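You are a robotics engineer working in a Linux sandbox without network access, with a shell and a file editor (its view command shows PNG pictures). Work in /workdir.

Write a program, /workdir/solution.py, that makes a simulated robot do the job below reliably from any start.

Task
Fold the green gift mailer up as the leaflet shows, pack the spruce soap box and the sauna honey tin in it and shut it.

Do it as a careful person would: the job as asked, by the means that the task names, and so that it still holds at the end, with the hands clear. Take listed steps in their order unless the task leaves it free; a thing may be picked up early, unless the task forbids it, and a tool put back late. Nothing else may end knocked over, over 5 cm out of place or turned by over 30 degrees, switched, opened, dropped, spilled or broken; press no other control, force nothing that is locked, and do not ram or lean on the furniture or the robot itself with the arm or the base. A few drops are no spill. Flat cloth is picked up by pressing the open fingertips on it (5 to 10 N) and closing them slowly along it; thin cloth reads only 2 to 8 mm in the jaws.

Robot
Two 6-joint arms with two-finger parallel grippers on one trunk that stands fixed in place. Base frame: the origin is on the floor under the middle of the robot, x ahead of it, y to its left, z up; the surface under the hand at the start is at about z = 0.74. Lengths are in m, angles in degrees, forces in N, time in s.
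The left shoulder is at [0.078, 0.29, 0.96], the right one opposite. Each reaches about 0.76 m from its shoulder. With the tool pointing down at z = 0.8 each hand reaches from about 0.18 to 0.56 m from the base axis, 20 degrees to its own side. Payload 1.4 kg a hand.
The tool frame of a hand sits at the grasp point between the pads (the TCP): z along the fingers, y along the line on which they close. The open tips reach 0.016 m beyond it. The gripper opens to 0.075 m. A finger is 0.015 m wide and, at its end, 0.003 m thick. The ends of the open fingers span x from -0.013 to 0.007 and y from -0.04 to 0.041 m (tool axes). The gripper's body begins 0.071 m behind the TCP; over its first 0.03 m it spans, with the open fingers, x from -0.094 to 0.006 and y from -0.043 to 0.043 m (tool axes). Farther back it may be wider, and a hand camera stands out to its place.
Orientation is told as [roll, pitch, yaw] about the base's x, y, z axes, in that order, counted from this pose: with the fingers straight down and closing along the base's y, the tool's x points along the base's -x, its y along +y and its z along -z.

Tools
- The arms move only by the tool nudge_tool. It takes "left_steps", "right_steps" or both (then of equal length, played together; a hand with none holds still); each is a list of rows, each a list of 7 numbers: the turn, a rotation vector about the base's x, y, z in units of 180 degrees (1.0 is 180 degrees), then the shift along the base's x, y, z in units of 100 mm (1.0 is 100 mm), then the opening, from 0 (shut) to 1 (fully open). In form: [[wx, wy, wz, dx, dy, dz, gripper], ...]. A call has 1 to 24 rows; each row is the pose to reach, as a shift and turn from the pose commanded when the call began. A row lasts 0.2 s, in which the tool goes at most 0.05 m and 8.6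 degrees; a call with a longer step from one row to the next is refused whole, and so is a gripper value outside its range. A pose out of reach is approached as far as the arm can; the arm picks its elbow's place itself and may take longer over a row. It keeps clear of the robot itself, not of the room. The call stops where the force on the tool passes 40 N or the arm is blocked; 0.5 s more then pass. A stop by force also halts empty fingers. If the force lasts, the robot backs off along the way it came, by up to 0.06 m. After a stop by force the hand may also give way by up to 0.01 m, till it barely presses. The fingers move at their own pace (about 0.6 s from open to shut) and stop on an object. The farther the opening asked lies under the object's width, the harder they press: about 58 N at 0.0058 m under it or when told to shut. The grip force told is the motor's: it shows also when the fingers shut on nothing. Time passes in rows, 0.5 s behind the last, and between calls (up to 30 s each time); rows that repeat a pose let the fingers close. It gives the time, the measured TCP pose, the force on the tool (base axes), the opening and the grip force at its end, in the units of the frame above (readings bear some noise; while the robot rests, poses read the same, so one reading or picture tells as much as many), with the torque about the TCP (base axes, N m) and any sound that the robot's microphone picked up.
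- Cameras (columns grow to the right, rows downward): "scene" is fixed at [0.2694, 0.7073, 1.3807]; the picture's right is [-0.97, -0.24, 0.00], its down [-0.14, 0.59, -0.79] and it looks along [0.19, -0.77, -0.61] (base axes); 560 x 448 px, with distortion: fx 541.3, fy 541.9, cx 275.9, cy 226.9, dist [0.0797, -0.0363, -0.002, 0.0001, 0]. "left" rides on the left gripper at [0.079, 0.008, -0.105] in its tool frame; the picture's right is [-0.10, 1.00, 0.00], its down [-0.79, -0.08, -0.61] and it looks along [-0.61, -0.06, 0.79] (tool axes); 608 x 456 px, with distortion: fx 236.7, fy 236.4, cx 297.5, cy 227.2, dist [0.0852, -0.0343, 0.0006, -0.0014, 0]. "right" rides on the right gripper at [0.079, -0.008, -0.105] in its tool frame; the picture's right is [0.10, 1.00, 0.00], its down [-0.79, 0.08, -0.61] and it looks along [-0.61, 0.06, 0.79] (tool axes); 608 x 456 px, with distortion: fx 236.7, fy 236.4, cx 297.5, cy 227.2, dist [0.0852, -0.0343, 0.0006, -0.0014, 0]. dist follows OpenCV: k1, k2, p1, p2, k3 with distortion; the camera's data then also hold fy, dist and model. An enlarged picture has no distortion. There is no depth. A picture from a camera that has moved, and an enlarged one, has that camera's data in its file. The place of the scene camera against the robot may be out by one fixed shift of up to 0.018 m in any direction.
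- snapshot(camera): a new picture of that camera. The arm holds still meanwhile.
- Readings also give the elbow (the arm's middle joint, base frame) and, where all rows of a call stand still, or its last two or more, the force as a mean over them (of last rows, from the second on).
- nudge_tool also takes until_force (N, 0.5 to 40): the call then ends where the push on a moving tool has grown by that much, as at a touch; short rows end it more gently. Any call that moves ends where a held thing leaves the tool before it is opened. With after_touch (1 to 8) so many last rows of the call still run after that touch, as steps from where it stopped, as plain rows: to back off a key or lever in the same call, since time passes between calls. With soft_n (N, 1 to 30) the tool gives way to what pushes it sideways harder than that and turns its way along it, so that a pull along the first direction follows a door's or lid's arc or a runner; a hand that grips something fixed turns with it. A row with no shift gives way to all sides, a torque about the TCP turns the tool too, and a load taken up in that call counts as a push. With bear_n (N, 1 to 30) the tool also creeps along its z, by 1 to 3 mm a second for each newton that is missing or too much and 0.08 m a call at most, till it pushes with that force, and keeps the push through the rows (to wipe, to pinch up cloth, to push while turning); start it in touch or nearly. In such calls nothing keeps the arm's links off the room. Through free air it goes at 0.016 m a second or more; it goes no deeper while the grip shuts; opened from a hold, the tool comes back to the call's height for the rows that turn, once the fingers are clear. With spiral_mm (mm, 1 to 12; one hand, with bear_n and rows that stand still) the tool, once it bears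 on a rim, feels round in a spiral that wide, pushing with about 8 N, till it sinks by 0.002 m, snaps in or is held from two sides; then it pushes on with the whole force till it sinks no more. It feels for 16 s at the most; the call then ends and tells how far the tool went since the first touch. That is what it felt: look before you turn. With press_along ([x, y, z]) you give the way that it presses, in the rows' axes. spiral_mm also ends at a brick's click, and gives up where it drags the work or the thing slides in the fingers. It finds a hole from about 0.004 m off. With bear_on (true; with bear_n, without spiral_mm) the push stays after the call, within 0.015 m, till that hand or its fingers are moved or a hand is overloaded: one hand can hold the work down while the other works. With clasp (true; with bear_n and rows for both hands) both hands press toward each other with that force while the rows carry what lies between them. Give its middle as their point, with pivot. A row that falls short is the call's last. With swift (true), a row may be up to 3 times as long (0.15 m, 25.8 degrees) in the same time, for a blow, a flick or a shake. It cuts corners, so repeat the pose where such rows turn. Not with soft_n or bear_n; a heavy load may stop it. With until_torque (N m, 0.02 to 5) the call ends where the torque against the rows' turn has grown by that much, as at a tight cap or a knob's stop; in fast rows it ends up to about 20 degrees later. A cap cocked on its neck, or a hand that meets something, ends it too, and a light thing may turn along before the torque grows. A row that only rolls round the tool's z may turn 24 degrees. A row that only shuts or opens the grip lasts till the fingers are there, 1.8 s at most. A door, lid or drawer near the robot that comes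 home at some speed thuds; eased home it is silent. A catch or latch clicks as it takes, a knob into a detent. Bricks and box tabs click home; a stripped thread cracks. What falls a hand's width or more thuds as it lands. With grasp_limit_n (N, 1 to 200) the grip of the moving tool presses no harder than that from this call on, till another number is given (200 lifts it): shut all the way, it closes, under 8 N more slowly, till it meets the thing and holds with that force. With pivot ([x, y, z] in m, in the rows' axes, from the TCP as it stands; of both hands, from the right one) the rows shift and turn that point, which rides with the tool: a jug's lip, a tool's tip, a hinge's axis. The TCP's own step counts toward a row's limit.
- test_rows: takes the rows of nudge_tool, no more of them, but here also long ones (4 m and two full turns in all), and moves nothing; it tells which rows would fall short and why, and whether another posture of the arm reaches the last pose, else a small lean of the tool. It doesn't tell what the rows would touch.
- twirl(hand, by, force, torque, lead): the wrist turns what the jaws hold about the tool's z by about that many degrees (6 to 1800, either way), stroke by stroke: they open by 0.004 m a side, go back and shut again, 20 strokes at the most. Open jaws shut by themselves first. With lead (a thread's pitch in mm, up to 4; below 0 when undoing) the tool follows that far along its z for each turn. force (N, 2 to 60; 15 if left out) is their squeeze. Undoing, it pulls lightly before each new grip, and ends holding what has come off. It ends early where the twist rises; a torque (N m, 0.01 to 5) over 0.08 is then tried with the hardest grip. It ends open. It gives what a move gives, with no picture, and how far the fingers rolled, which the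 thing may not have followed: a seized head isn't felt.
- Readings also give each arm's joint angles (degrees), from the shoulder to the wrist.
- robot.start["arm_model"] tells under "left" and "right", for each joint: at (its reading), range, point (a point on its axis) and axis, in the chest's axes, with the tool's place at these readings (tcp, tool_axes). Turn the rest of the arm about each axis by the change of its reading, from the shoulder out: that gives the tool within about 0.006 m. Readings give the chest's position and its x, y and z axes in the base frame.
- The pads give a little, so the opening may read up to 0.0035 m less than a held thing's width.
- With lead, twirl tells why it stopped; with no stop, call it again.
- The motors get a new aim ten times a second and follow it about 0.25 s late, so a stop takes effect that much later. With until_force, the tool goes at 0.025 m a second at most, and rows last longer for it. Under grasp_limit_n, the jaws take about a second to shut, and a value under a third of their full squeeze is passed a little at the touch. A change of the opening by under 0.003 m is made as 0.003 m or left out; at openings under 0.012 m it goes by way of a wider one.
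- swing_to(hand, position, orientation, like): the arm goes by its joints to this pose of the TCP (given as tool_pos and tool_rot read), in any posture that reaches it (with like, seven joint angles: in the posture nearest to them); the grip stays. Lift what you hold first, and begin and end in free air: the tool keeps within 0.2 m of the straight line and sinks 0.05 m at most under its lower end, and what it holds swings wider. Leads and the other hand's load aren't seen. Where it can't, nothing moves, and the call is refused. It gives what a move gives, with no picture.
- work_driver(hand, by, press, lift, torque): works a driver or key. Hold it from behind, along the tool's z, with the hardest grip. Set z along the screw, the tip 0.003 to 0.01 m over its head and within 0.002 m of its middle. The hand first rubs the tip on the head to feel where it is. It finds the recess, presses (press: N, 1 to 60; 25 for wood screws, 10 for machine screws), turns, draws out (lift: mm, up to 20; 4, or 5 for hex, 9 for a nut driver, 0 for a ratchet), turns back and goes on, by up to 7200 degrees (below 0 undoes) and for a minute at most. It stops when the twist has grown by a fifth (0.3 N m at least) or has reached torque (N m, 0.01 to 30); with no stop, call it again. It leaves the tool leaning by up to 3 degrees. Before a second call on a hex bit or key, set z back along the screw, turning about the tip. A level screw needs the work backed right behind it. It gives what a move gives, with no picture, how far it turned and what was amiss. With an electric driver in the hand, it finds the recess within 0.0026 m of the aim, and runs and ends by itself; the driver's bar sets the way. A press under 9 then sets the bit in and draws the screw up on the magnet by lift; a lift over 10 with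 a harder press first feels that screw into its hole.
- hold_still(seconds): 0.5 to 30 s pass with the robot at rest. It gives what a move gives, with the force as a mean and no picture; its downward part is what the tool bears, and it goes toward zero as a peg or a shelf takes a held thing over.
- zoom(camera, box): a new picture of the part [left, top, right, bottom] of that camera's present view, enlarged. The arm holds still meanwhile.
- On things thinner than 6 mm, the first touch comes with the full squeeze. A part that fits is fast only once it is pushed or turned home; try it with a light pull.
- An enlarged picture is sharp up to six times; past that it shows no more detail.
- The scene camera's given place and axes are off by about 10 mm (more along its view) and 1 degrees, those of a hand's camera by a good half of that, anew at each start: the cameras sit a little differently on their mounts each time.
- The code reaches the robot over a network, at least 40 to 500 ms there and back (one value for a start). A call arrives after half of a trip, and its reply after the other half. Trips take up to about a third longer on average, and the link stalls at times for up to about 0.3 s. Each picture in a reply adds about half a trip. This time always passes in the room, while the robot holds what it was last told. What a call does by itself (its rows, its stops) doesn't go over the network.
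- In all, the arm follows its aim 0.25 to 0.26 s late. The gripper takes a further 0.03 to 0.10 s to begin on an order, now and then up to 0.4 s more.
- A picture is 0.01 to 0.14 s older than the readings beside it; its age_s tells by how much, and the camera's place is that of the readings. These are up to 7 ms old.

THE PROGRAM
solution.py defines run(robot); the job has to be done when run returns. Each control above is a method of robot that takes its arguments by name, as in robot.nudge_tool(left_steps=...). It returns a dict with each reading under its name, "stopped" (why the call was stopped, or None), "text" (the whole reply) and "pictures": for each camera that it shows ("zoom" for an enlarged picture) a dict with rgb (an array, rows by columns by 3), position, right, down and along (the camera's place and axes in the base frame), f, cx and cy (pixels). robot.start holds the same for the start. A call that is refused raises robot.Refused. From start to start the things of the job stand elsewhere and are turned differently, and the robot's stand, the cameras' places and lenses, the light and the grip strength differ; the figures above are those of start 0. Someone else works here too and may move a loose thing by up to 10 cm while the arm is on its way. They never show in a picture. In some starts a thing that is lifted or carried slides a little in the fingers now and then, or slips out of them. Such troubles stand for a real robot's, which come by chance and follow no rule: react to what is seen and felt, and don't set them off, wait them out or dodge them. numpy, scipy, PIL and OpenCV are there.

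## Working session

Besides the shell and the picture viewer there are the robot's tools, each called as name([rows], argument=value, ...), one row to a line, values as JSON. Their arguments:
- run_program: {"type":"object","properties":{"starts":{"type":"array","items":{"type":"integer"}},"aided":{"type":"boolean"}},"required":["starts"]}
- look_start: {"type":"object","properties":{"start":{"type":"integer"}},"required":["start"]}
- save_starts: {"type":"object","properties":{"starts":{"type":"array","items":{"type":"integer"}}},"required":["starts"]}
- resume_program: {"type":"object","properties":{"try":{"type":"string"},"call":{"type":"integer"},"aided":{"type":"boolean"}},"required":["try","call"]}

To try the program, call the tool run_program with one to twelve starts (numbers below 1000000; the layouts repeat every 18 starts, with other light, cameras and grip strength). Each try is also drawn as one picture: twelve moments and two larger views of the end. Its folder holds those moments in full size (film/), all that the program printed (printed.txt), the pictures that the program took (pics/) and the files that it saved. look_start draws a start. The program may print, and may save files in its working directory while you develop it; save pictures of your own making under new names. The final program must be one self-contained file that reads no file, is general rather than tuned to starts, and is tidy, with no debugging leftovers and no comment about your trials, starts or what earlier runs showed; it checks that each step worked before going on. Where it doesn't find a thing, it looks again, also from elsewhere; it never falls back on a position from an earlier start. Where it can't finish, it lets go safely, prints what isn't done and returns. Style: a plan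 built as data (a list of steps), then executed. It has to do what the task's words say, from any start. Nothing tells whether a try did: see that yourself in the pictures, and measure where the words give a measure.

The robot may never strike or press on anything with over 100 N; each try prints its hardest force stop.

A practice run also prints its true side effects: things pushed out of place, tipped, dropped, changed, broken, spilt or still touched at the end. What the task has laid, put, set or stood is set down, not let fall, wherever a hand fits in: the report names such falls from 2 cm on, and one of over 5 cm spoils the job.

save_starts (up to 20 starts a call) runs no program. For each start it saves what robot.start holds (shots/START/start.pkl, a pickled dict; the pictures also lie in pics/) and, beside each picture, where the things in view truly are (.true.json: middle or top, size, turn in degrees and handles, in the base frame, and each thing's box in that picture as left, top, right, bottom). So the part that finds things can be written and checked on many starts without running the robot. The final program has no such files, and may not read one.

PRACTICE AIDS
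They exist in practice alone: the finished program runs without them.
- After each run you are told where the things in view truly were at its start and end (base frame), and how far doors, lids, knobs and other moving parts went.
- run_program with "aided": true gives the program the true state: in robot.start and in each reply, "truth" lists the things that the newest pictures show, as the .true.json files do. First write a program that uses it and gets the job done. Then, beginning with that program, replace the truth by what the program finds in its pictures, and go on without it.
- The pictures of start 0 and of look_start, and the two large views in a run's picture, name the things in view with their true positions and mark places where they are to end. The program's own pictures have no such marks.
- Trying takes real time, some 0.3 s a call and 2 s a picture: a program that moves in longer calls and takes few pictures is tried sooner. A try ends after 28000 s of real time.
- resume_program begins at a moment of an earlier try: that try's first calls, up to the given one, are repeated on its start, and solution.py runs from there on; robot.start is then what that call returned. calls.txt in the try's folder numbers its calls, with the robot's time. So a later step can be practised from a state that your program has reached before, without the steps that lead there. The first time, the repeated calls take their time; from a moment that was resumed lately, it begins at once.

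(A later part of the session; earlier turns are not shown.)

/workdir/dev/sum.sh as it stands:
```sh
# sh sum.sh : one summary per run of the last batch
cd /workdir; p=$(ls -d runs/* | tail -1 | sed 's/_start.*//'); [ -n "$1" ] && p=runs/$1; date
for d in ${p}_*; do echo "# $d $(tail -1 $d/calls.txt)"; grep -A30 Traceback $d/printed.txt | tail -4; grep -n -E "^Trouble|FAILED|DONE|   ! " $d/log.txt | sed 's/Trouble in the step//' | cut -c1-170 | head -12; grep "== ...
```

run_program(starts=[0,1,8], aided=true)

```text
start 0: the program ran to its end; ended at 519 s after 380 calls; force stops 1, the hardest at 44 N; side effects: none; picture: runs/071_start0/film.png
truly, at the start (base frame, m): green gift mailer middle [0.276, -0.104, 0.741], turned -76.0 degrees; spruce soap box middle [0.388, 0.231, 0.753], turned 119.0 degrees; green gift mailer inside top [0.28, -0.103, 0.743], turned -76.0 degrees; sauna honey tin middle [0.304, 0.191, 0.753], turned 109.0 degrees; green gift mailer back wall middle [0.358, -0.084, 0.741], turned to -0.0 degrees (shut 90.0, open 0.0); green gift mailer right back ear middle [0.383, -0.19, 0.741], turned to 0.0 degrees (shut 90.0, open 0.0); green gift mailer left back ear middle [0.331, 0.021, 0.741], turned to 0.0 degrees (shut 90.0, open 0.0); small order tray middle [0.348, 0.212, 0.745], turned 115.0 degrees; green gift mailer lid middle [0.439, -0.064, 0.741], turned to -0.0 degrees (shut 90.0, open 0.0); green gift mailer right outer wall middle [0.304, -0.22, 0.741], turned to -0.0 degrees (shut 90.0, open 0.0); green gift mailer front wall middle [0.194, -0.124, 0.741], turned to 0.0 degrees (shut 90.0, open 0.0); green gift mailer left outer wall middle [0.248, 0.011, 0.741], turned to -0.0 degrees (shut 90.0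, open 0.0); green gift mailer left inner wall middle [0.232, 0.076, 0.741], turned to 0.0 degrees (shut 90.0, open 0.0); green gift mailer left wall top middle [0.24, 0.044, 0.741], turned to 0.0 degrees (shut 90.0, open 0.0); green gift mailer right lid wing middle [0.463, -0.161, 0.741], turned to 0.0 degrees (shut 90.0, open 0.0); green gift mailer right wall top middle [0.313, -0.253, 0.741], turned to 0.0 degrees (shut 90.0, open 0.0)
truly, at the end (base frame, m): green gift mailer middle [0.411, -0.102, 0.741], turned -97.0 degrees; spruce soap box middle [0.392, 0.233, 0.753], turned 121.0 degrees; green gift mailer inside top [0.415, -0.102, 0.743], turned -97.0 degrees; sauna honey tin middle [0.308, 0.191, 0.753], turned 111.0 degrees; green gift mailer left wall top middle [0.421, -0.017, 0.803], turned to 80.1 degrees (shut 90.0, open 0.0); green gift mailer right inner wall middle [0.399, -0.199, 0.806], turned to 74.8 degrees (shut 90.0, open 0.0); green gift mailer right wall top middle [0.396, -0.227, 0.793], turned to 33.9 degrees (shut 90.0, open 0.0); green gift mailer left outer wall middle [0.421, -0.014, 0.772], turned to 89.6 degrees (shut 90.0, open 0.0); green gift mailer right front ear middle [0.371, -0.183, 0.771], turned to 88.6 degrees (shut 90.0, open 0.0); green gift mailer left inner wall middle [0.421, -0.021, 0.774], turned to 99.1 degrees (shut 90.0, open 0.0); green gift mailer right outer wall middle [0.398, -0.208, 0.766], turned to 51.9 degrees (shut 90.0, open 0.0); green gift mailer right lid wing middle [0.455, -0.207, 0.855], turned to 0.0 degrees (shut 90.0, open 0.0); green gift mailer left lid wing middle [0.479, -0.01, 0.855], turned to -0.9 degrees (shut 90.0, open 0.0); green gift mailer right back ear middle [0.431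, -0.192, 0.771], turned to 85.7 degrees (shut 90.0, open 0.0); green gift mailer front wall middle [0.357, -0.095, 0.772], turned to 90.2 degrees (shut 90.0, open 0.0); green gift mailer lid middle [0.467, -0.108, 0.855], turned to -0.1 degrees (shut 90.0, open 0.0)
truly, parts that move: green gift mailer back wall turns from 90 (shut) to 0 (open) degrees: -0 at the start, -0 to 160.1 on the way, 88.9 at the end; green gift mailer right back ear turns from 90 (shut) to 0 (open) degrees: 0 at the start, -62.4 to 168.7 on the way, 85.7 at the end; green gift mailer left back ear turns from 90 (shut) to 0 (open) degrees: 0 at the start, -62.4 to 166.8 on the way, 89.5 at the end; green gift mailer lid turns from 90 (shut) to 0 (open) degrees: -0 at the start, -0.5 to 4.2 on the way, -0.1 at the end; green gift mailer right outer wall turns from 90 (shut) to 0 (open) degrees: -0 at the start, -0.8 to 90.5 on the way, 51.9 at the end; green gift mailer front wall turns from 90 (shut) to 0 (open) degrees: 0 at the start, -0.4 to 151.5 on the way, 90.2 at the end; green gift mailer left outer wall turns from 90 (shut) to 0 (open) degrees: -0 at the start, -0 to 90.9 on the way, 89.6 at the end; green gift mailer left inner wall turns from 90 (shut) to 0 (open) degrees: 0 at the start, 0 to 111.8 on the way, 99.1 at the end

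start 1: the program ran to its end; ended at 148 s after 110 calls; force stops 0; side effects: none; picture: runs/071_start1/film.png
truly, at the start (base frame, m): green gift mailer middle [0.377, -0.184, 0.741], turned -67.0 degrees; spruce soap box middle [0.517, 0.135, 0.753], turned 101.0 degrees; green gift mailer inside top [0.381, -0.182, 0.743], turned -67.0 degrees; sauna honey tin middle [0.425, 0.123, 0.753], turned 91.0 degrees; green gift mailer left front ear middle [0.259, -0.116, 0.741], turned to -0.0 degrees (shut 90.0, open 0.0); green gift mailer front wall middle [0.3, -0.216, 0.741], turned to 0.0 degrees (shut 90.0, open 0.0); green gift mailer left outer wall middle [0.331, -0.074, 0.741], turned to -0.0 degrees (shut 90.0, open 0.0); green gift mailer left wall top middle [0.318, -0.043, 0.741], turned to 0.0 degrees (shut 90.0, open 0.0); green gift mailer left inner wall middle [0.305, -0.012, 0.741], turned to 0.0 degrees (shut 90.0, open 0.0); green gift mailer left back ear middle [0.412, -0.051, 0.741], turned to 0.0 degrees (shut 90.0, open 0.0); green gift mailer back wall middle [0.455, -0.151, 0.741], turned to -0.0 degrees (shut 90.0, open 0.0); water jug middle [0.485, 0.67, 0.912], turned -70.0 degrees; green gift mailer right front ear middle [0.343, -0.316, 0.741], turned to -0.0 degrees (shut 90.0, open 0.0); green gift mailer right outer wall middle [0.423, -0.294, 0.741], turned to -0.0 degrees (shut 90.0, open 0.0); green gift mailer right wall top middle [0.437, -0.325, 0.741], turned to 0.0 degrees (shut 90.0, open 0.0); green gift mailer right back ear middle [0.496, -0.252, 0.741], turned to 0.0 degrees (shut 90.0, open 0.0)
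truly, at the end (base frame, m): green gift mailer middle [0.419, -0.171, 0.743], turned -111.0 degrees; spruce soap box middle [0.517, 0.135, 0.753], turned 101.0 degrees; green gift mailer inside top [0.423, -0.172, 0.744], turned -111.0 degrees; sauna honey tin middle [0.425, 0.123, 0.753], turned 91.0 degrees; green gift mailer left inner wall middle [0.487, 0.003, 0.743], turned to 0.1 degrees (shut 90.0, open 0.0); green gift mailer left wall top middle [0.475, -0.028, 0.743], turned to -0.2 degrees (shut 90.0, open 0.0); green gift mailer left outer wall middle [0.462, -0.06, 0.743], turned to -0.0 degrees (shut 90.0, open 0.0); small order tray middle [0.473, 0.129, 0.745], turned 97.0 degrees; green gift mailer tuck flap middle [0.63, -0.253, 0.827], turned to 0.1 degrees (shut 90.0, open 0.0); green gift mailer left front ear middle [0.389, -0.042, 0.765], turned to 0.0 degrees (shut 90.0, open 0.0); green gift mailer right lid wing middle [0.528, -0.32, 0.792], turned to 0.5 degrees (shut 90.0, open 0.0); green gift mailer left back ear middle [0.533, -0.099, 0.755], turned to 1.3 degrees (shut 90.0, open 0.0); green gift mailer lid middle [0.564, -0.227, 0.792], turned to 0.1 degrees (shut 90.0, open 0.0); green gift mailer left lid wing middle [0.6, -0.135, 0.793], turned to 1.4 degrees (shut 90.0, open 0.0); green gift mailer right back ear middle [0.454, -0.301, 0.755], turned to 0.8 degrees (shut 90.0, open 0.0); green gift mailer front wall middle [0.349, -0.143, 0.766], turned to 42.8 degrees (shut 90.0, open 0.0)
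truly, parts that move: green gift mailer left front ear turns from 90 (shut) to 0 (open) degrees: -0 at the start, -0 to -0 on the way, 0 at the end; green gift mailer front wall turns from 90 (shut) to 0 (open) degrees: 0 at the start, 0 to 85.6 on the way, 42.8 at the end; green gift mailer left outer wall turns from 90 (shut) to 0 (open) degrees: -0 at the start, -0 to 2.7 on the way, -0 at the end; green gift mailer left wall top turns from 90 (shut) to 0 (open) degrees: 0 at the start, -0.2 to 0.2 on the way, -0.2 at the end; green gift mailer left inner wall turns from 90 (shut) to 0 (open) degrees: 0 at the start, 0 to 0.2 on the way, 0.1 at the end; green gift mailer left back ear turns from 90 (shut) to 0 (open) degrees: 0 at the start, -2.3 to 1.3 on the way, 1.3 at the end; green gift mailer back wall turns from 90 (shut) to 0 (open) degrees: -0 at the start, -0 to 73.6 on the way, 28.2 at the end; green gift mailer right front ear turns from 90 (shut) to 0 (open) degrees: -0 at the start, -13.2 to -0 on the way, -9.3 at the end

start 8: the program ran to its end; ended at 161 s after 143 calls; force stops 1, the hardest at 40 N; side effects: none; picture: runs/071_start8/film.png
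truly, at the start (base frame, m): green gift mailer middle [0.216, -0.218, 0.741], turned -102.0 degrees; spruce soap box middle [0.29, 0.154, 0.753], turned -40.0 degrees; green gift mailer inside top [0.22, -0.219, 0.743], turned -102.0 degrees; sauna honey tin middle [0.355, 0.221, 0.753], turned -50.0 degrees; green gift mailer lid middle [0.38, -0.254, 0.741], turned to -0.0 degrees (shut 90.0, open 0.0); green gift mailer back wall middle [0.299, -0.236, 0.741], turned to -0.0 degrees (shut 90.0, open 0.0); green gift mailer left lid wing middle [0.401, -0.157, 0.741], turned to 0.0 degrees (shut 90.0, open 0.0); small order tray middle [0.322, 0.186, 0.745], turned -44.0 degrees; green gift mailer tuck flap middle [0.457, -0.271, 0.741], turned to -0.0 degrees (shut 90.0, open 0.0); green gift mailer left back ear middle [0.32, -0.13, 0.741], turned to 0.0 degrees (shut 90.0, open 0.0); green gift mailer right lid wing middle [0.359, -0.351, 0.741], turned to 0.0 degrees (shut 90.0, open 0.0); green gift mailer right back ear middle [0.274, -0.342, 0.741], turned to 0.0 degrees (shut 90.0, open 0.0); green gift mailer left inner wall middle [0.255, -0.036, 0.741], turned to 0.0 degrees (shut 90.0, open 0.0); green gift mailer left outer wall middle [0.241, -0.102, 0.741], turned to -0.0 degrees (shut 90.0, open 0.0); green gift mailer left wall top middle [0.248, -0.069, 0.741], turned to 0.0 degrees (shut 90.0, open 0.0); green gift mailer right outer wall middle [0.191, -0.334, 0.741], turned to -0.0 degrees (shut 90.0, open 0.0)
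truly, at the end (base frame, m): green gift mailer middle [0.443, -0.107, 0.764], turned -118.0 degrees; spruce soap box middle [0.29, 0.154, 0.753], turned -40.0 degrees; green gift mailer inside top [0.447, -0.109, 0.764], turned -118.0 degrees; sauna honey tin middle [0.355, 0.221, 0.753], turned -50.0 degrees; green gift mailer left front ear middle [0.441, 0.017, 0.814], turned to -0.0 degrees (shut 90.0, open 0.0); green gift mailer front wall middle [0.39, -0.079, 0.815], turned to 44.2 degrees (shut 90.0, open 0.0); green gift mailer left outer wall middle [0.498, -0.001, 0.765], turned to 0.3 degrees (shut 90.0, open 0.0); green gift mailer right front ear middle [0.336, -0.173, 0.812], turned to -13.0 degrees (shut 90.0, open 0.0); green gift mailer left wall top middle [0.514, 0.029, 0.765], turned to 0.1 degrees (shut 90.0, open 0.0); green gift mailer right inner wall middle [0.357, -0.272, 0.765], turned to 0.0 degrees (shut 90.0, open 0.0); green gift mailer right wall top middle [0.373, -0.242, 0.765], turned to 0.0 degrees (shut 90.0, open 0.0); green gift mailer left inner wall middle [0.529, 0.058, 0.765], turned to 0.0 degrees (shut 90.0, open 0.0); green gift mailer right outer wall middle [0.388, -0.212, 0.765], turned to 0.1 degrees (shut 90.0, open 0.0); green gift mailer left back ear middle [0.563, -0.046, 0.742], turned to 1.3 degrees (shut 90.0, open 0.0); green gift mailer back wall middle [0.514, -0.144, 0.742], turned to 24.4 degrees (shut 90.0, open 0.0); green gift mailer right back ear middle [0.462, -0.239, 0.742], turned to 0.6 degrees (shut 90.0, open 0.0)
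truly, parts that move: green gift mailer lid turns from 90 (shut) to 0 (open) degrees: -0 at the start, -1.4 to 11 on the way, 1.7 at the end; green gift mailer back wall turns from 90 (shut) to 0 (open) degrees: -0 at the start, -0 to 71.2 on the way, 24.4 at the end; green gift mailer left lid wing turns from 90 (shut) to 0 (open) degrees: 0 at the start, 0 to 1.3 on the way, 1.3 at the end; green gift mailer tuck flap turns from 90 (shut) to 0 (open) degrees: -0 at the start, -0 to 6.9 on the way, 0 at the end; green gift mailer left back ear turns from 90 (shut) to 0 (open) degrees: 0 at the start, -2.4 to 1.4 on the way, 1.3 at the end; green gift mailer right lid wing turns from 90 (shut) to 0 (open) degrees: 0 at the start, 0 to 0.6 on the way, 0.6 at the end; green gift mailer right back ear turns from 90 (shut) to 0 (open) degrees: 0 at the start, -0.1 to 0.6 on the way, 0.6 at the end; green gift mailer left inner wall turns from 90 (shut) to 0 (open) degrees: 0 at the start, 0 to 0 on the way, 0 at the end
```

```bash
sh /workdir/dev/sum.sh
```

```text
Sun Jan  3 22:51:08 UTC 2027
# runs/071_start0 380 518.8 s zoom
257:   ! stopped in row 2 (right hand): the held thing left the tool; the commanded pose is now the measured one []
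274: "roll the right side over its ears": the right tabs have not clicked home.
321: "roll the right side over its ears": the right tabs have not clicked home.
345:   ! stopped in row 1 (right hand): the force on the tool passed its limit at 44 N (the readings are from after the stop); the commande []
347: "roll the right side over its ears": the right arm did not get through its move.
352:FAILED 15 roll the right side over its ears
== ckpt 13 call 230 t=322.1 roll the left side over its ears | B=88 F=90 lbe=89 lfe=89 li=100 lo=90 lt=80 L=0 rbe=86 rfe=90 ro=0 406,-106,1,-13,0
# runs/071_start1 110 147.8 s zoom
73:   ! None ["row 10 (row 10: the arm can't take that pose from this posture; short by 0.019 m and 1.0 degrees)"]
75: "fold the back wall up": the right arm did not get through its move.
84:   ! None ["row 3 (row 3: the arm can't take that pose from this posture; short by 0.018 m and 1.0 degrees)"]
86: "fold the back wall up": the right arm did not get through its move.
95:   ! None ["row 3 (row 3: the arm can't take that pose from this posture; short by 0.012 m and 1.0 degrees)"]
97: "fold the back wall up": the right arm did not get through its move.
101:FAILED 4 fold the back wall up
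== ckpt 3 call 74 t=102.9 raise the front wall | B=29 F=45 lbe=1 lo=2 rfe=-13 ro=2 421,-174,3,-21,2
# runs/071_start8 143 161.2 s zoom
29:   ! None ["row 3 (row 3: the arm would meet the robot's body; short by 0.007 m and 1.0 degrees)"]
35:   ! None ["row 1 (row 1: the arm would meet the robot's body; short by 0.003 m and 1.0 degrees)"]
72: "raise the front wall": the walls have not come up.
101: "raise the front wall": the mailer does not keep its place.
117:   ! stopped in row 6 (left hand): the force on the tool passed its limit at 40 N (the readings are from after the stop); the commanded []
119: "raise the front wall": the left arm did not get through its move.
124:FAILED 3 raise the front wall
== ckpt 2 call 51 t=59.1 slide the blank there | 383,-98,1,-22,0
```

```bash
cd /workdir/dev; cat > lg.sh <<'E'
# sh lg.sh run from to : log lines
sed -n "$2,$3p" /workdir/runs/$1/log.txt | grep -v -E "${4:-(let_go|travel|withdraw|release|take_front).* \|$}" | sed -E 's/<[a-z_]+//; s/ \|$//; s/\/0\.[0-2]( |$)/ /' | cut -c1-200
E
sh lg.sh 071_start0 11 275
```

```text
11  look l 0.96 d3,1,-1 W272,-106,14
13 pin l 27,118,6 e-1,0,0 F0,1,2 g24 
14 pin l 27,118,4 e-1,0,-1 F1,2,11 g24 
16  look r 0.83 d-2,-2,1 W272,-104,14
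18 pin r 28,-119,6 e0,-1,0 F-1,-1,1 g24 
19 pin r 27,-120,4 e-1,-2,-1 F-1,-1,8 g24 
20 drag l 28,124,0 e0,6,-5 F-5,-1,5 g24 r 27,-121,4 e-1,-3,-1 F-1,-4,11 g24/0.0 | M(356,-86,1,-10,0)
21 drag l 28,121,0 e0,12,-5 F-1,2,8 g24 r 27,-120,4 e-3,-5,-1 F-1,-6,9 g24/0.5
22 drag l 26,123,2 e-2,2,-3 F4,-1,-2 g24 r 27,-122,8 e0,-2,0 F1,1,-2 g24/0.0
27  look r 0.95 d-9,-6,-1 W353,-86,-11
31  look l 0.88 d5,0,1 W349,-85,-10
33 pin l -28,119,5 e0,1,-1 F-1,1,2 g24 
34 pin l -29,119,4 e-1,1,-1 F2,0,12 g24/0.3
36  look r 0.83 d-3,-1,0 W351,-85,-10
38 pin r 29,-119,6 e1,-1,0 F0,0,2 g24 
39 pin r 28,-120,4 e0,-2,-1 F1,1,11 g24/0.7
40 drag l -40,123,3 e-12,5,-2 F-4,-1,9 g24 r 31,-118,4 e3,0,-1 F-2,4,8 g24/0.6 | M(371,-97,1,-17,0)
41 drag l -26,118,2 e-15,7,-3 F-7,3,10 g24 r 31,-121,5 e7,-3,-1 F2,3,8 g24/0.1 | M(375,-101,0,-18,0)
42 drag l -29,118,5 e-2,0,-2 F4,-1,-2 g24 r 32,-121,10 e1,0,0 F-1,1,-2 g24/0.0
47  look r 0.93 d-4,-1,-1 W371,-100,-19
== ckpt 2 call 48 t=62.1 slide the blank there | 375,-101,0,-18,0
50  look r 0.92 d-1,2,1 W371,-102,-18
52 pin r 99,-10,9 e-1,0,1 F-3,-2,2 g64 
53 pin r 96,-14,2 e-4,-4,-5 F-1,-3,26 g64 
55  look l 1.02 d2,-2,1 W369,-100,-18 S=-0/nan
57 tip_up l -121,64,1 e-1,2,1 F0,-1,13 g40 
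58 tip_up l -109,69,3 e5,7,3 F-10,3,4 g41/3.5
59 tip_up l -126,61,24 e0,-1,-1 F0,0,2 g66 | M(379,-99,1,-20,0)
60  look l 0.99 d-4,-5,-1 W372,-99,-20 S=0/nan F=-0/-0
62 tip_up l -122,62,1 e-2,0,1 F-1,-3,13 g40 
63 tip_up l -109,66,3 e5,4,3 F-11,3,3 g40/3.6
64 tip_up l -125,62,23 e1,0,-2 F0,1,2 g66 | M(383,-97,1,-22,0)
65  look l 0.96 d-6,-7,0 W376,-97,-22 S=0/nan F=-0/-0
67 tip_up l -121,63,1 e-1,1,1 F-1,-2,14 g40 
68 tip_up l -106,70,4 e8,8,4 F-9,3,1 g41/3.2 | M(387,-96,1,-24,1)
69 tip_up l -127,62,23 e-1,0,-2 F-3,1,1 g66 | B=12 lo=2 ro=2 M(389,-96,11,-25,12)
70  look l 1.11 d-7,-9,-1 W381,-95,-25 S=13/nan F=-1/1
72 raise_front l -116,59,22 e-2,2,-2 F2,0,0 g66 
73 raise_front l 7,61,140 e-2,5,0 F-8,2,0 g40/1.9 | B=68 F=9 lbe=-2 rbe=-3 ro=4 M(420,-109,53,-25,68)
74 raise_front l 3,58,134 e-6,2,-5 F4,1,0 g3/58.0 | B=65 M(418,-108,51,-25,65)
75 withdraw r 108,-60,79 e4,2,-2 F-1,0,-2 g64 | B=59 L=4 ro=0 M(429,-118,59,-20,64)
76 travel r -22,-181,133 e-2,-1,-2 F3,1,0 g70 | lbe=1 rfe=-14 M(426,-122,60,-21,64)
77 raise_front l -47,62,38 e7,0,2 F0,0,2 g2/57.6 | B=28 F=85 M(396,-96,4,-25,2)
78  look r 0.59 d-8,-7,-2 W393,-94,-26 F=87/86 B=23/28 L=5/nan
80 raise_front l -54,62,36 e0,0,0 F-5,1,2 g25/1.0 | F=45 M(422,-101,9,-26,8)
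81 raise_front l -73,62,94 e1,0,-2 F0,0,-2 g50 | M(421,-101,3,-26,2)
83  look r 0.78 d-20,-6,1 W416,-99,-27 F=47/43 B=22/27
== ckpt 3 call 84 t=117.5 raise the front wall | B=28 F=45 lbe=1 lo=2 L=4 rbe=-3 rfe=-14 ro=0 421,-101,3,-26,2
86  look l 0.74 d4,4,-1 W412,-99,-27 F=46/nan B=20/nan
88 pin l -10,178,7 e0,-1,-1 F-6,0,0 g58 
89 pin l -13,182,-1 e-3,3,-8 F-4,-1,14 g58 | rfe=-10
90 pin l -14,183,-3 e-4,4,-10 F0,1,22 g58 
91 fold_back r 285,-38,63 e1,2,1 F-5,-2,1 g0/40.7 | L=0
92  look r 0.79 d-9,-2,-1 W418,-100,-26 B=21/26 L=6/0
94 fold_back r 240,-43,100 e-2,-1,-2 F6,2,0 g0/40.2 | B=32
95 fold_back r 8,-28,42 e-9,2,7 F-4,0,10 g0/40.9 | B=137 lbe=-1 lo=-0
96 crease r 1,-28,33 e-9,2,4 F8,-1,21 g0/40.4 | B=146 lbe=-16 rbe=-16 M(421,-100,0,-27,0)
97 crease r -3,-30,25 e-10,0,0 F9,-2,28 g0/40.2 | B=150 lbe=-29 rbe=-29
98 crease r -5,-30,20 e-10,0,0 F9,-1,30 g0/39.6 | B=154 lbe=-42 rbe=-42
99 crease r -7,-31,15 e-11,-1,-1 F8,-1,28 g0/40.1 | B=160 lbe=-62 rbe=-62
101 fold_back r 39,-221,170 e-1,-1,0 F3,0,0 g0/40.6 | B=90 lbe=-35 rbe=-35
103  look r 0.82 d7,-2,0 W417,-97,-27 B=89/nan L=3/nan F=44/nan | rfe=-6
== ckpt 4 call 104 t=148.7 fold the back wall up | B=90 F=45 lbe=-35 lo=-0 L=0 rbe=-35 rfe=-6 ro=0 421,-100,0,-27,0
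106  look r 0.86 d-1,0,-1 W416,-97,-27 B=88/nan
108 pin r -3,-186,8 e-3,0,0 F0,-1,0 g70 
109 pin r -3,-190,4 e-3,-4,-3 F-2,-3,24 g70 
112  look l 1.00 d2,-5,-1 W416,-93,-27 F=48/43
114 fold_front l -118,-24,27 e-2,4,-1 F0,1,1 g0/44.3
115 fold_front l -17,-22,35 e-3,6,-3 F-8,2,3 g0/44.5 | F=131 rfe=-11 M(426,-101,1,-28,0)
116 crease l -12,-21,27 e-2,7,-2 F-8,1,13 g0/44.7 | F=141 lfe=-6
117 crease l -10,-21,19 e-3,7,-5 F-11,0,28 g0/44.3 | F=148 lfe=-23 rfe=-25
118 crease l -10,-21,14 e-5,7,-7 F-14,1,29 g0/44.5 | F=152 lfe=-33 rfe=-34
119 fold_front l -69,-28,48 e1,0,-1 F0,1,-2 g0/44.5 | F=84 lfe=-16 rfe=-16
122  look l 0.94 d-14,1,2 W421,-97,-28 F=97/84 B=88/nan
== ckpt 5 call 123 t=174.3 fold the front wall up | B=90 F=84 lbe=-35 lfe=-16 lo=-0 L=0 rbe=-35 rfe=-16 ro=0 426,-101,1,-28,0
bench 405,-105,-13 tray 342,209,24
127  look l 0.59 d0,-2,0 W423,-97,-28 B=89/89
130 take_front l -54,35,30 e1,-3,0 F-5,0,0 g2/58.0 | B=87 F=90
131 hold_front l -59,38,30 e-4,0,0 F3,-1,0 g2/57.7 | B=84 M(402,-106,1,-15,0)
132 hold_front l -58,39,26 e-3,1,-4 F-1,2,23 g2/58.0 | M(406,-106,1,-13,0)
135  look r 0.90 d4,-1,0 W401,-103,-13 B=83/83 rbe=-31/-35
137 fold_ear r 114,-104,19 e-4,0,-1 F0,0,1 g0/40.4
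138 fold_ear r 43,-50,21 e2,0,1 F-1,1,-1 g0/40.0 | B=79 rbe=169
139 fold_ear r 33,-108,21 e4,-2,1 F-1,1,-3 g0/40.7 | rbe=86
141  look r 0.78 d1,0,-1 W401,-103,-13 B=79/79
== ckpt 7 call 142 t=201.4 turn the right back ear in | B=79 F=90 lbe=-35 lfe=-16 lo=-0 L=0 rbe=86 rfe=-16 ro=0 406,-106,1,-13,0
144  look r 0.83 d0,-1,3 W401,-102,-13 B=78/79 rfe=-42/-16
146 fold_ear r -108,-115,22 e-8,-3,-2 F1,-1,0 g0/39.7
147 fold_ear r -42,-49,24 e-1,0,0 F-2,-1,1 g0/39.6 | rfe=171
148 fold_ear r -26,-63,24 e1,0,0 F2,0,-1 g0/39.7 | rfe=150
149 withdraw r -14,-108,76 e7,2,0 F0,1,-1 g0/40.3 | rfe=90
150  look r 0.80 d-2,-2,-2 W403,-101,-13 B=78/79
== ckpt 8 call 151 t=214.5 turn the right front ear in | B=79 F=90 lbe=-35 lfe=-16 lo=-0 L=0 rbe=86 rfe=90 ro=0 406,-106,1,-13,0
152 release l -55,37,30 e0,-1,0 F3,-2,-2 g40 | F=84
156  look r 0.70 d1,2,1 W402,-102,-13 B=77/79
159 take_front r -56,-37,29 e-1,1,-1 F0,-1,0 g2/58.3 | F=90
160 hold_front r -57,-40,27 e-2,-2,-3 F-2,-6,26 g2/58.5
163  look l 0.83 d0,-2,4 W402,-102,-13 B=79/79 lbe=-30/-34
165 fold_ear l 114,103,18 e-4,-1,-2 F-5,0,2 g0/44.0
166 fold_ear l 43,51,21 e1,1,1 F-4,2,3 g0/43.0 | B=74 lbe=167
167 fold_ear l 30,108,19 e1,2,-1 F-4,1,2 g0/43.3 | lbe=85
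169  look l 0.73 d1,-1,-3 W401,-102,-13 B=73/74
== ckpt 9 call 170 t=240.9 turn the left back ear in | B=74 F=90 lbe=85 lfe=-16 lo=-0 L=0 rbe=86 rfe=90 ro=0 406,-106,1,-13,0
172  look l 0.82 d0,4,0 W400,-104,-13 B=73/74 lfe=-42/-16
174 fold_ear l -105,112,24 e-5,0,0 F0,1,2 g0/43.0
175 fold_ear l -41,48,24 e0,-1,0 F-2,2,1 g0/43.5 | lfe=168
176 fold_ear l -28,64,23 e-1,1,-1 F3,-1,-1 g0/43.8 | lfe=149
177 withdraw l -16,109,73 e5,-1,-2 F0,0,-2 g0/43.3 | lfe=89
178  look l 0.79 d-1,1,1 W400,-105,-13 B=72/74
== ckpt 10 call 179 t=253.8 turn the left front ear in | B=74 F=90 lbe=85 lfe=89 lo=-0 L=0 rbe=86 rfe=90 ro=0 406,-106,1,-13,0
181  look l 0.82 d2,-3,0 W399,-103,-13 B=71/74
183 square_back l 34,87,39 e1,0,1 F-6,1,0 g36 | B=69
184 square_back l 35,89,38 e2,2,0 F-1,-2,3 g4/58.3 | lbe=88
185 square_back l 19,90,28 e0,3,2 F-1,-4,9 g4/58.0 | B=93
186 square_back l 19,86,27 e-1,-1,-1 F-3,2,1 g36 | B=90 lbe=85
188  look l 0.88 d1,0,-2 W399,-102,-13 B=86/90
== ckpt 11 call 189 t=268.4 set the back wall square | B=90 F=90 lbe=85 lfe=89 lo=-0 L=0 rbe=86 rfe=90 ro=0 406,-106,1,-13,0
bench 400,-105,-13 tray 342,209,24
191  look l 0.88 d3,2,2 W397,-103,-12
193 lift_inner l -30,225,-1 e-3,-1,0 F-2,1,4 g39 
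194 lift_inner l -30,217,-1 e-3,-1,2 F1,9,8 g40/4.6
195 lift_inner l -29,216,15 e-2,0,1 F0,9,-1 g40/4.2 | li=6 lt=6
196 lift_inner l -29,181,59 e-2,-2,2 F-1,2,2 g39/1.3 | li=55 lt=15
197 lift_inner l -27,231,23 e0,0,-1 F1,1,2 g39 | li=25 lt=3
198  look l 0.95 d1,0,0 W398,-103,-12 lt=26/3 lo=-2/-0
200 stand_outer l -24,190,1 e-9,2,-4 F2,1,-2 g0/44.5 | li=28
201 stand_outer l -16,151,3 e-1,0,1 F-2,7,2 g0/44.7 | li=42 lo=11 lt=10
202 stand_outer l -16,141,25 e-1,0,1 F2,3,-3 g0/44.6 | li=25 lo=33 lt=5
203 stand_outer l -15,95,53 e0,3,-2 F-1,3,0 g0/44.4 | lbe=90 lo=90
204 roll_over l -28,92,54 e0,0,0 F5,4,-3 g0/44.1
205 roll_over l -28,97,67 e0,6,-5 F2,-1,-1 g26 | B=88
206 roll_over l -30,92,69 e-2,4,-3 F1,4,-2 g34 
207 roll_over l -30,89,69 e-2,4,-2 F-4,12,4 g34 | lbe=98 lfe=98 lt=15
208 roll_over l -31,86,66 e-3,6,-2 F-3,12,7 g34 | lbe=104 lfe=104 lt=37
209 roll_over l -29,76,60 e-1,-2,-3 F0,0,3 g34 | lbe=91 lfe=93 li=32 lo=84 lt=77
210 roll_over l -28,75,55 e0,0,-3 F-2,2,6 g34/1.1 | lbe=89 lfe=89 li=43
211 roll_over l -27,67,51 e1,-1,-2 F-4,2,3 g34/1.1 | lt=80
212 roll_over l -27,63,45 e1,1,-1 F-2,2,4 g34/1.9 | lo=90 lt=86
213 roll_over l -25,69,35 e-3,4,0 F-1,4,7 g25/3.8 | li=54 lt=99
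214 roll_over l -23,71,28 e-5,4,-1 F-4,3,5 g22/3.4 | li=62
215 roll_over l -22,74,24 e-7,2,0 F-6,6,10 g21/21.4 | li=65 lt=97
216 seat_tabs l -18,81,22 e-3,4,-2 F-4,4,-2 g24/8.1 | li=61
217 seat_tabs l -17,89,25 e-2,4,-5 F4,-2,-7 g9/57.9 | li=112 lt=68
218 seat_tabs l -17,89,25 e-2,4,-5 F1,2,-7 g9/14.1
219 seat_tabs l -19,89,23 e-4,4,-7 F-1,2,4 g9/13.7
220 seat_tabs l -20,89,21 e-5,4,-8 F-1,1,12 g9/14.8 | li=108 lt=72
   SOUND click, click
221 seat_tabs l -20,89,16 e-5,4,-10 F-1,1,13 g9/12.2 | li=100 lt=80
222 seat_tabs l -20,88,12 e-5,3,-10 F-4,2,14 g10/12.4
223 seat_tabs l -19,89,8 e-4,4,-10 F-3,3,16 g10/12.6
224 seat_tabs l -14,87,7 e1,2,-1 F1,-1,-2 g30 
226 seat_tabs l -13,89,79 e-1,4,-1 F-2,1,-1 g0/40.3
227 seat_tabs l -14,86,64 e-2,1,-1 F0,0,2 g0/40.0
228 seat_tabs l -14,85,62 e-2,0,-3 F-1,1,5 g0/39.5
229 seat_tabs l -15,85,60 e-3,0,-5 F-3,1,11 g0/39.8
== ckpt 13 call 230 t=322.1 roll the left side over its ears | B=88 F=90 lbe=89 lfe=89 li=100 lo=90 lt=80 L=0 rbe=86 rfe=90 ro=0 406,-106,1,-13,0
bench 396,-95,-9 tray 342,209,24
235  look l 0.88 d-5,-5,0 W402,-102,-12 B=87/88
239 hold_front l -55,34,30 e0,2,-5 F-3,2,23 g2/58.2
241  look r 0.92 d1,2,-1 W401,-103,-12
243 lift_inner r -33,-227,-1 e-6,-1,1 F-2,-1,13 g40 
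244 lift_inner r -33,-223,-1 e-6,-5,2 F-5,-14,20 g41/4.6
245 lift_inner r -30,-213,15 e-3,3,1 F-2,-7,-2 g41/3.2 | ri=5 rt=5
246 lift_inner r -26,-170,60 e1,12,3 F0,0,-2 g40 | ri=-0 rt=-1 M(409,-105,1,-12,0)
247 lift_inner r -28,-231,23 e-1,0,-1 F0,0,2 g40 
248  look r 0.91 d-3,0,0 W401,-103,-12 rt=1/-1 ro=-1/1
250 lift_inner r -33,-226,-1 e-6,0,0 F-4,-3,13 g40 
251 lift_inner r -33,-223,-1 e-6,-5,2 F-5,-13,20 g41/5.0
252 lift_inner r -30,-213,15 e-3,3,1 F-1,-7,-2 g41/4.0 | ri=4 ro=3 rt=4
253 lift_inner r -26,-171,60 e1,12,3 F1,-1,-3 g40 | ri=1 ro=0 rt=-0
254 lift_inner r -28,-231,23 e-1,0,-1 F0,0,2 g40 
255  look r 0.87 d-3,-1,0 W402,-102,-11 rt=2/-0 ro=-2/0
257 lift_inner r -31,-226,-1 e-4,-1,1 F-1,-2,10 g40 
258 lift_inner r -31,-223,-2 e-4,-5,1 F-4,-13,21 g41/4.4
259 lift_inner r -30,-213,16 e-3,3,1 F-1,-10,-1 g41/3.5 | ri=8 rt=7
260 lift_inner r -30,-179,58 e-3,3,2 F0,-3,0 g41/0.3 | ri=49 rt=17
261 lift_inner r -27,-232,23 e0,-1,0 F1,0,2 g40 | ri=20 rt=2
262  look r 0.86 d0,0,0 W403,-102,-11 rt=24/2 ro=-3/0
264 stand_outer r -26,-188,4 e-11,0,-1 F1,-2,-2 g0/44.2 | ri=25 ro=2 rt=6
265 stand_outer r -18,-149,5 e-3,3,3 F-2,-2,1 g0/43.5 | ri=38 ro=12 rt=12
266 stand_outer r -17,-139,26 e-2,2,1 F0,-2,-4 g0/43.4 | ri=23 ro=32 rt=6
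267 stand_outer r -15,-93,55 e0,-1,1 F1,-1,-2 g0/43.9 | rbe=90 ro=90 rt=4
268 roll_over r -27,-90,57 e1,2,3 F4,-4,-2 g0/43.4
269 roll_over r -27,-92,57 e1,1,3 F-1,-8,2 g0/43.4
270 roll_over r -27,-96,69 e1,-5,-3 F0,-1,-3 g26 
271 roll_over r -30,-83,77 e-2,5,5 F-1,-3,1 g34 | ri=31 rt=12
272 roll_over r -30,-75,78 e-2,9,7 F-2,-5,4 g34 | ri=40 rt=16
273 roll_over r -30,-70,75 e-2,10,7 F0,-4,4 g34 | ri=46 rt=21
274 roll_over r -30,-69,68 e-2,8,5 F0,0,5 g35/1.2 | ri=58 rt=26
275 roll_over r -29,-72,58 e-1,3,0 F-1,-1,6 g35/1.4 | ri=86
276 roll_over r -28,-67,53 e0,1,0 F-2,0,3 g35/0.8 | ri=96
277 roll_over r -27,-64,44 e1,-2,-2 F-3,-1,4 g34/0.7 | ri=111 rt=23
278 roll_over r -24,-69,33 e-2,-4,-3 F0,-2,3 g27/0.9 | ri=130 rt=20
279 roll_over r -23,-71,26 e-5,-4,-3 F-3,-2,3 g24/1.3 | ri=136
   ! stopped in row 2 (right hand): the held thing left the tool; the commanded pose is now the measured one []
281 roll_over r -20,-76,20 e-5,-5,-3 F-3,-3,1 g19/2.1 | ri=129 rt=36
282 seat_tabs r -19,-81,22 e-4,-4,-2 F-2,-4,-1 g26/2.2 | ri=126 rt=31
283 seat_tabs r -22,-90,25 e-7,-5,-5 F5,2,-6 g8/57.8 | ri=124 rt=55
284 seat_tabs r -22,-90,25 e-7,-5,-5 F3,-1,-5 g9/14.7 | ri=122 rt=58
285 seat_tabs r -24,-90,23 e-9,-5,-7 F1,-2,0 g9/14.9
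286 seat_tabs r -25,-91,22 e-10,-6,-7 F1,-3,8 g9/15.1
287 seat_tabs r -24,-91,19 e-9,-6,-7 F-2,-4,14 g9/11.9 | ri=119 rt=60
288 seat_tabs r -24,-91,16 e-9,-6,-6 F-3,-4,16 g9/13.4
289 seat_tabs r -24,-91,12 e-9,-6,-6 F-1,-4,16 g9/14.6
290 seat_tabs r -17,-82,12 e-2,3,0 F2,2,0 g30/1.1 | ri=112 rt=46
291 withdraw r -34,-80,80 e4,4,1 F0,-1,0 g30 | rbe=86 ri=76 ro=52 rt=34
292 seat_tabs r -14,-86,79 e-2,-1,-1 F-1,0,1 g0/43.8
293 seat_tabs r -15,-84,64 e-3,1,-1 F0,-1,2 g0/43.8 | ri=83
294 seat_tabs r -14,-84,63 e-2,1,-2 F0,-1,2 g0/43.3
295 seat_tabs r -17,-84,61 e-5,1,-4 F0,-1,8 g0/43.6 | ri=85
296 withdraw r -42,-94,112 e6,6,2 F1,-1,-2 g0/43.9 | ri=75
Trouble in the step "roll the right side over its ears": the right tabs have not clicked home.
```

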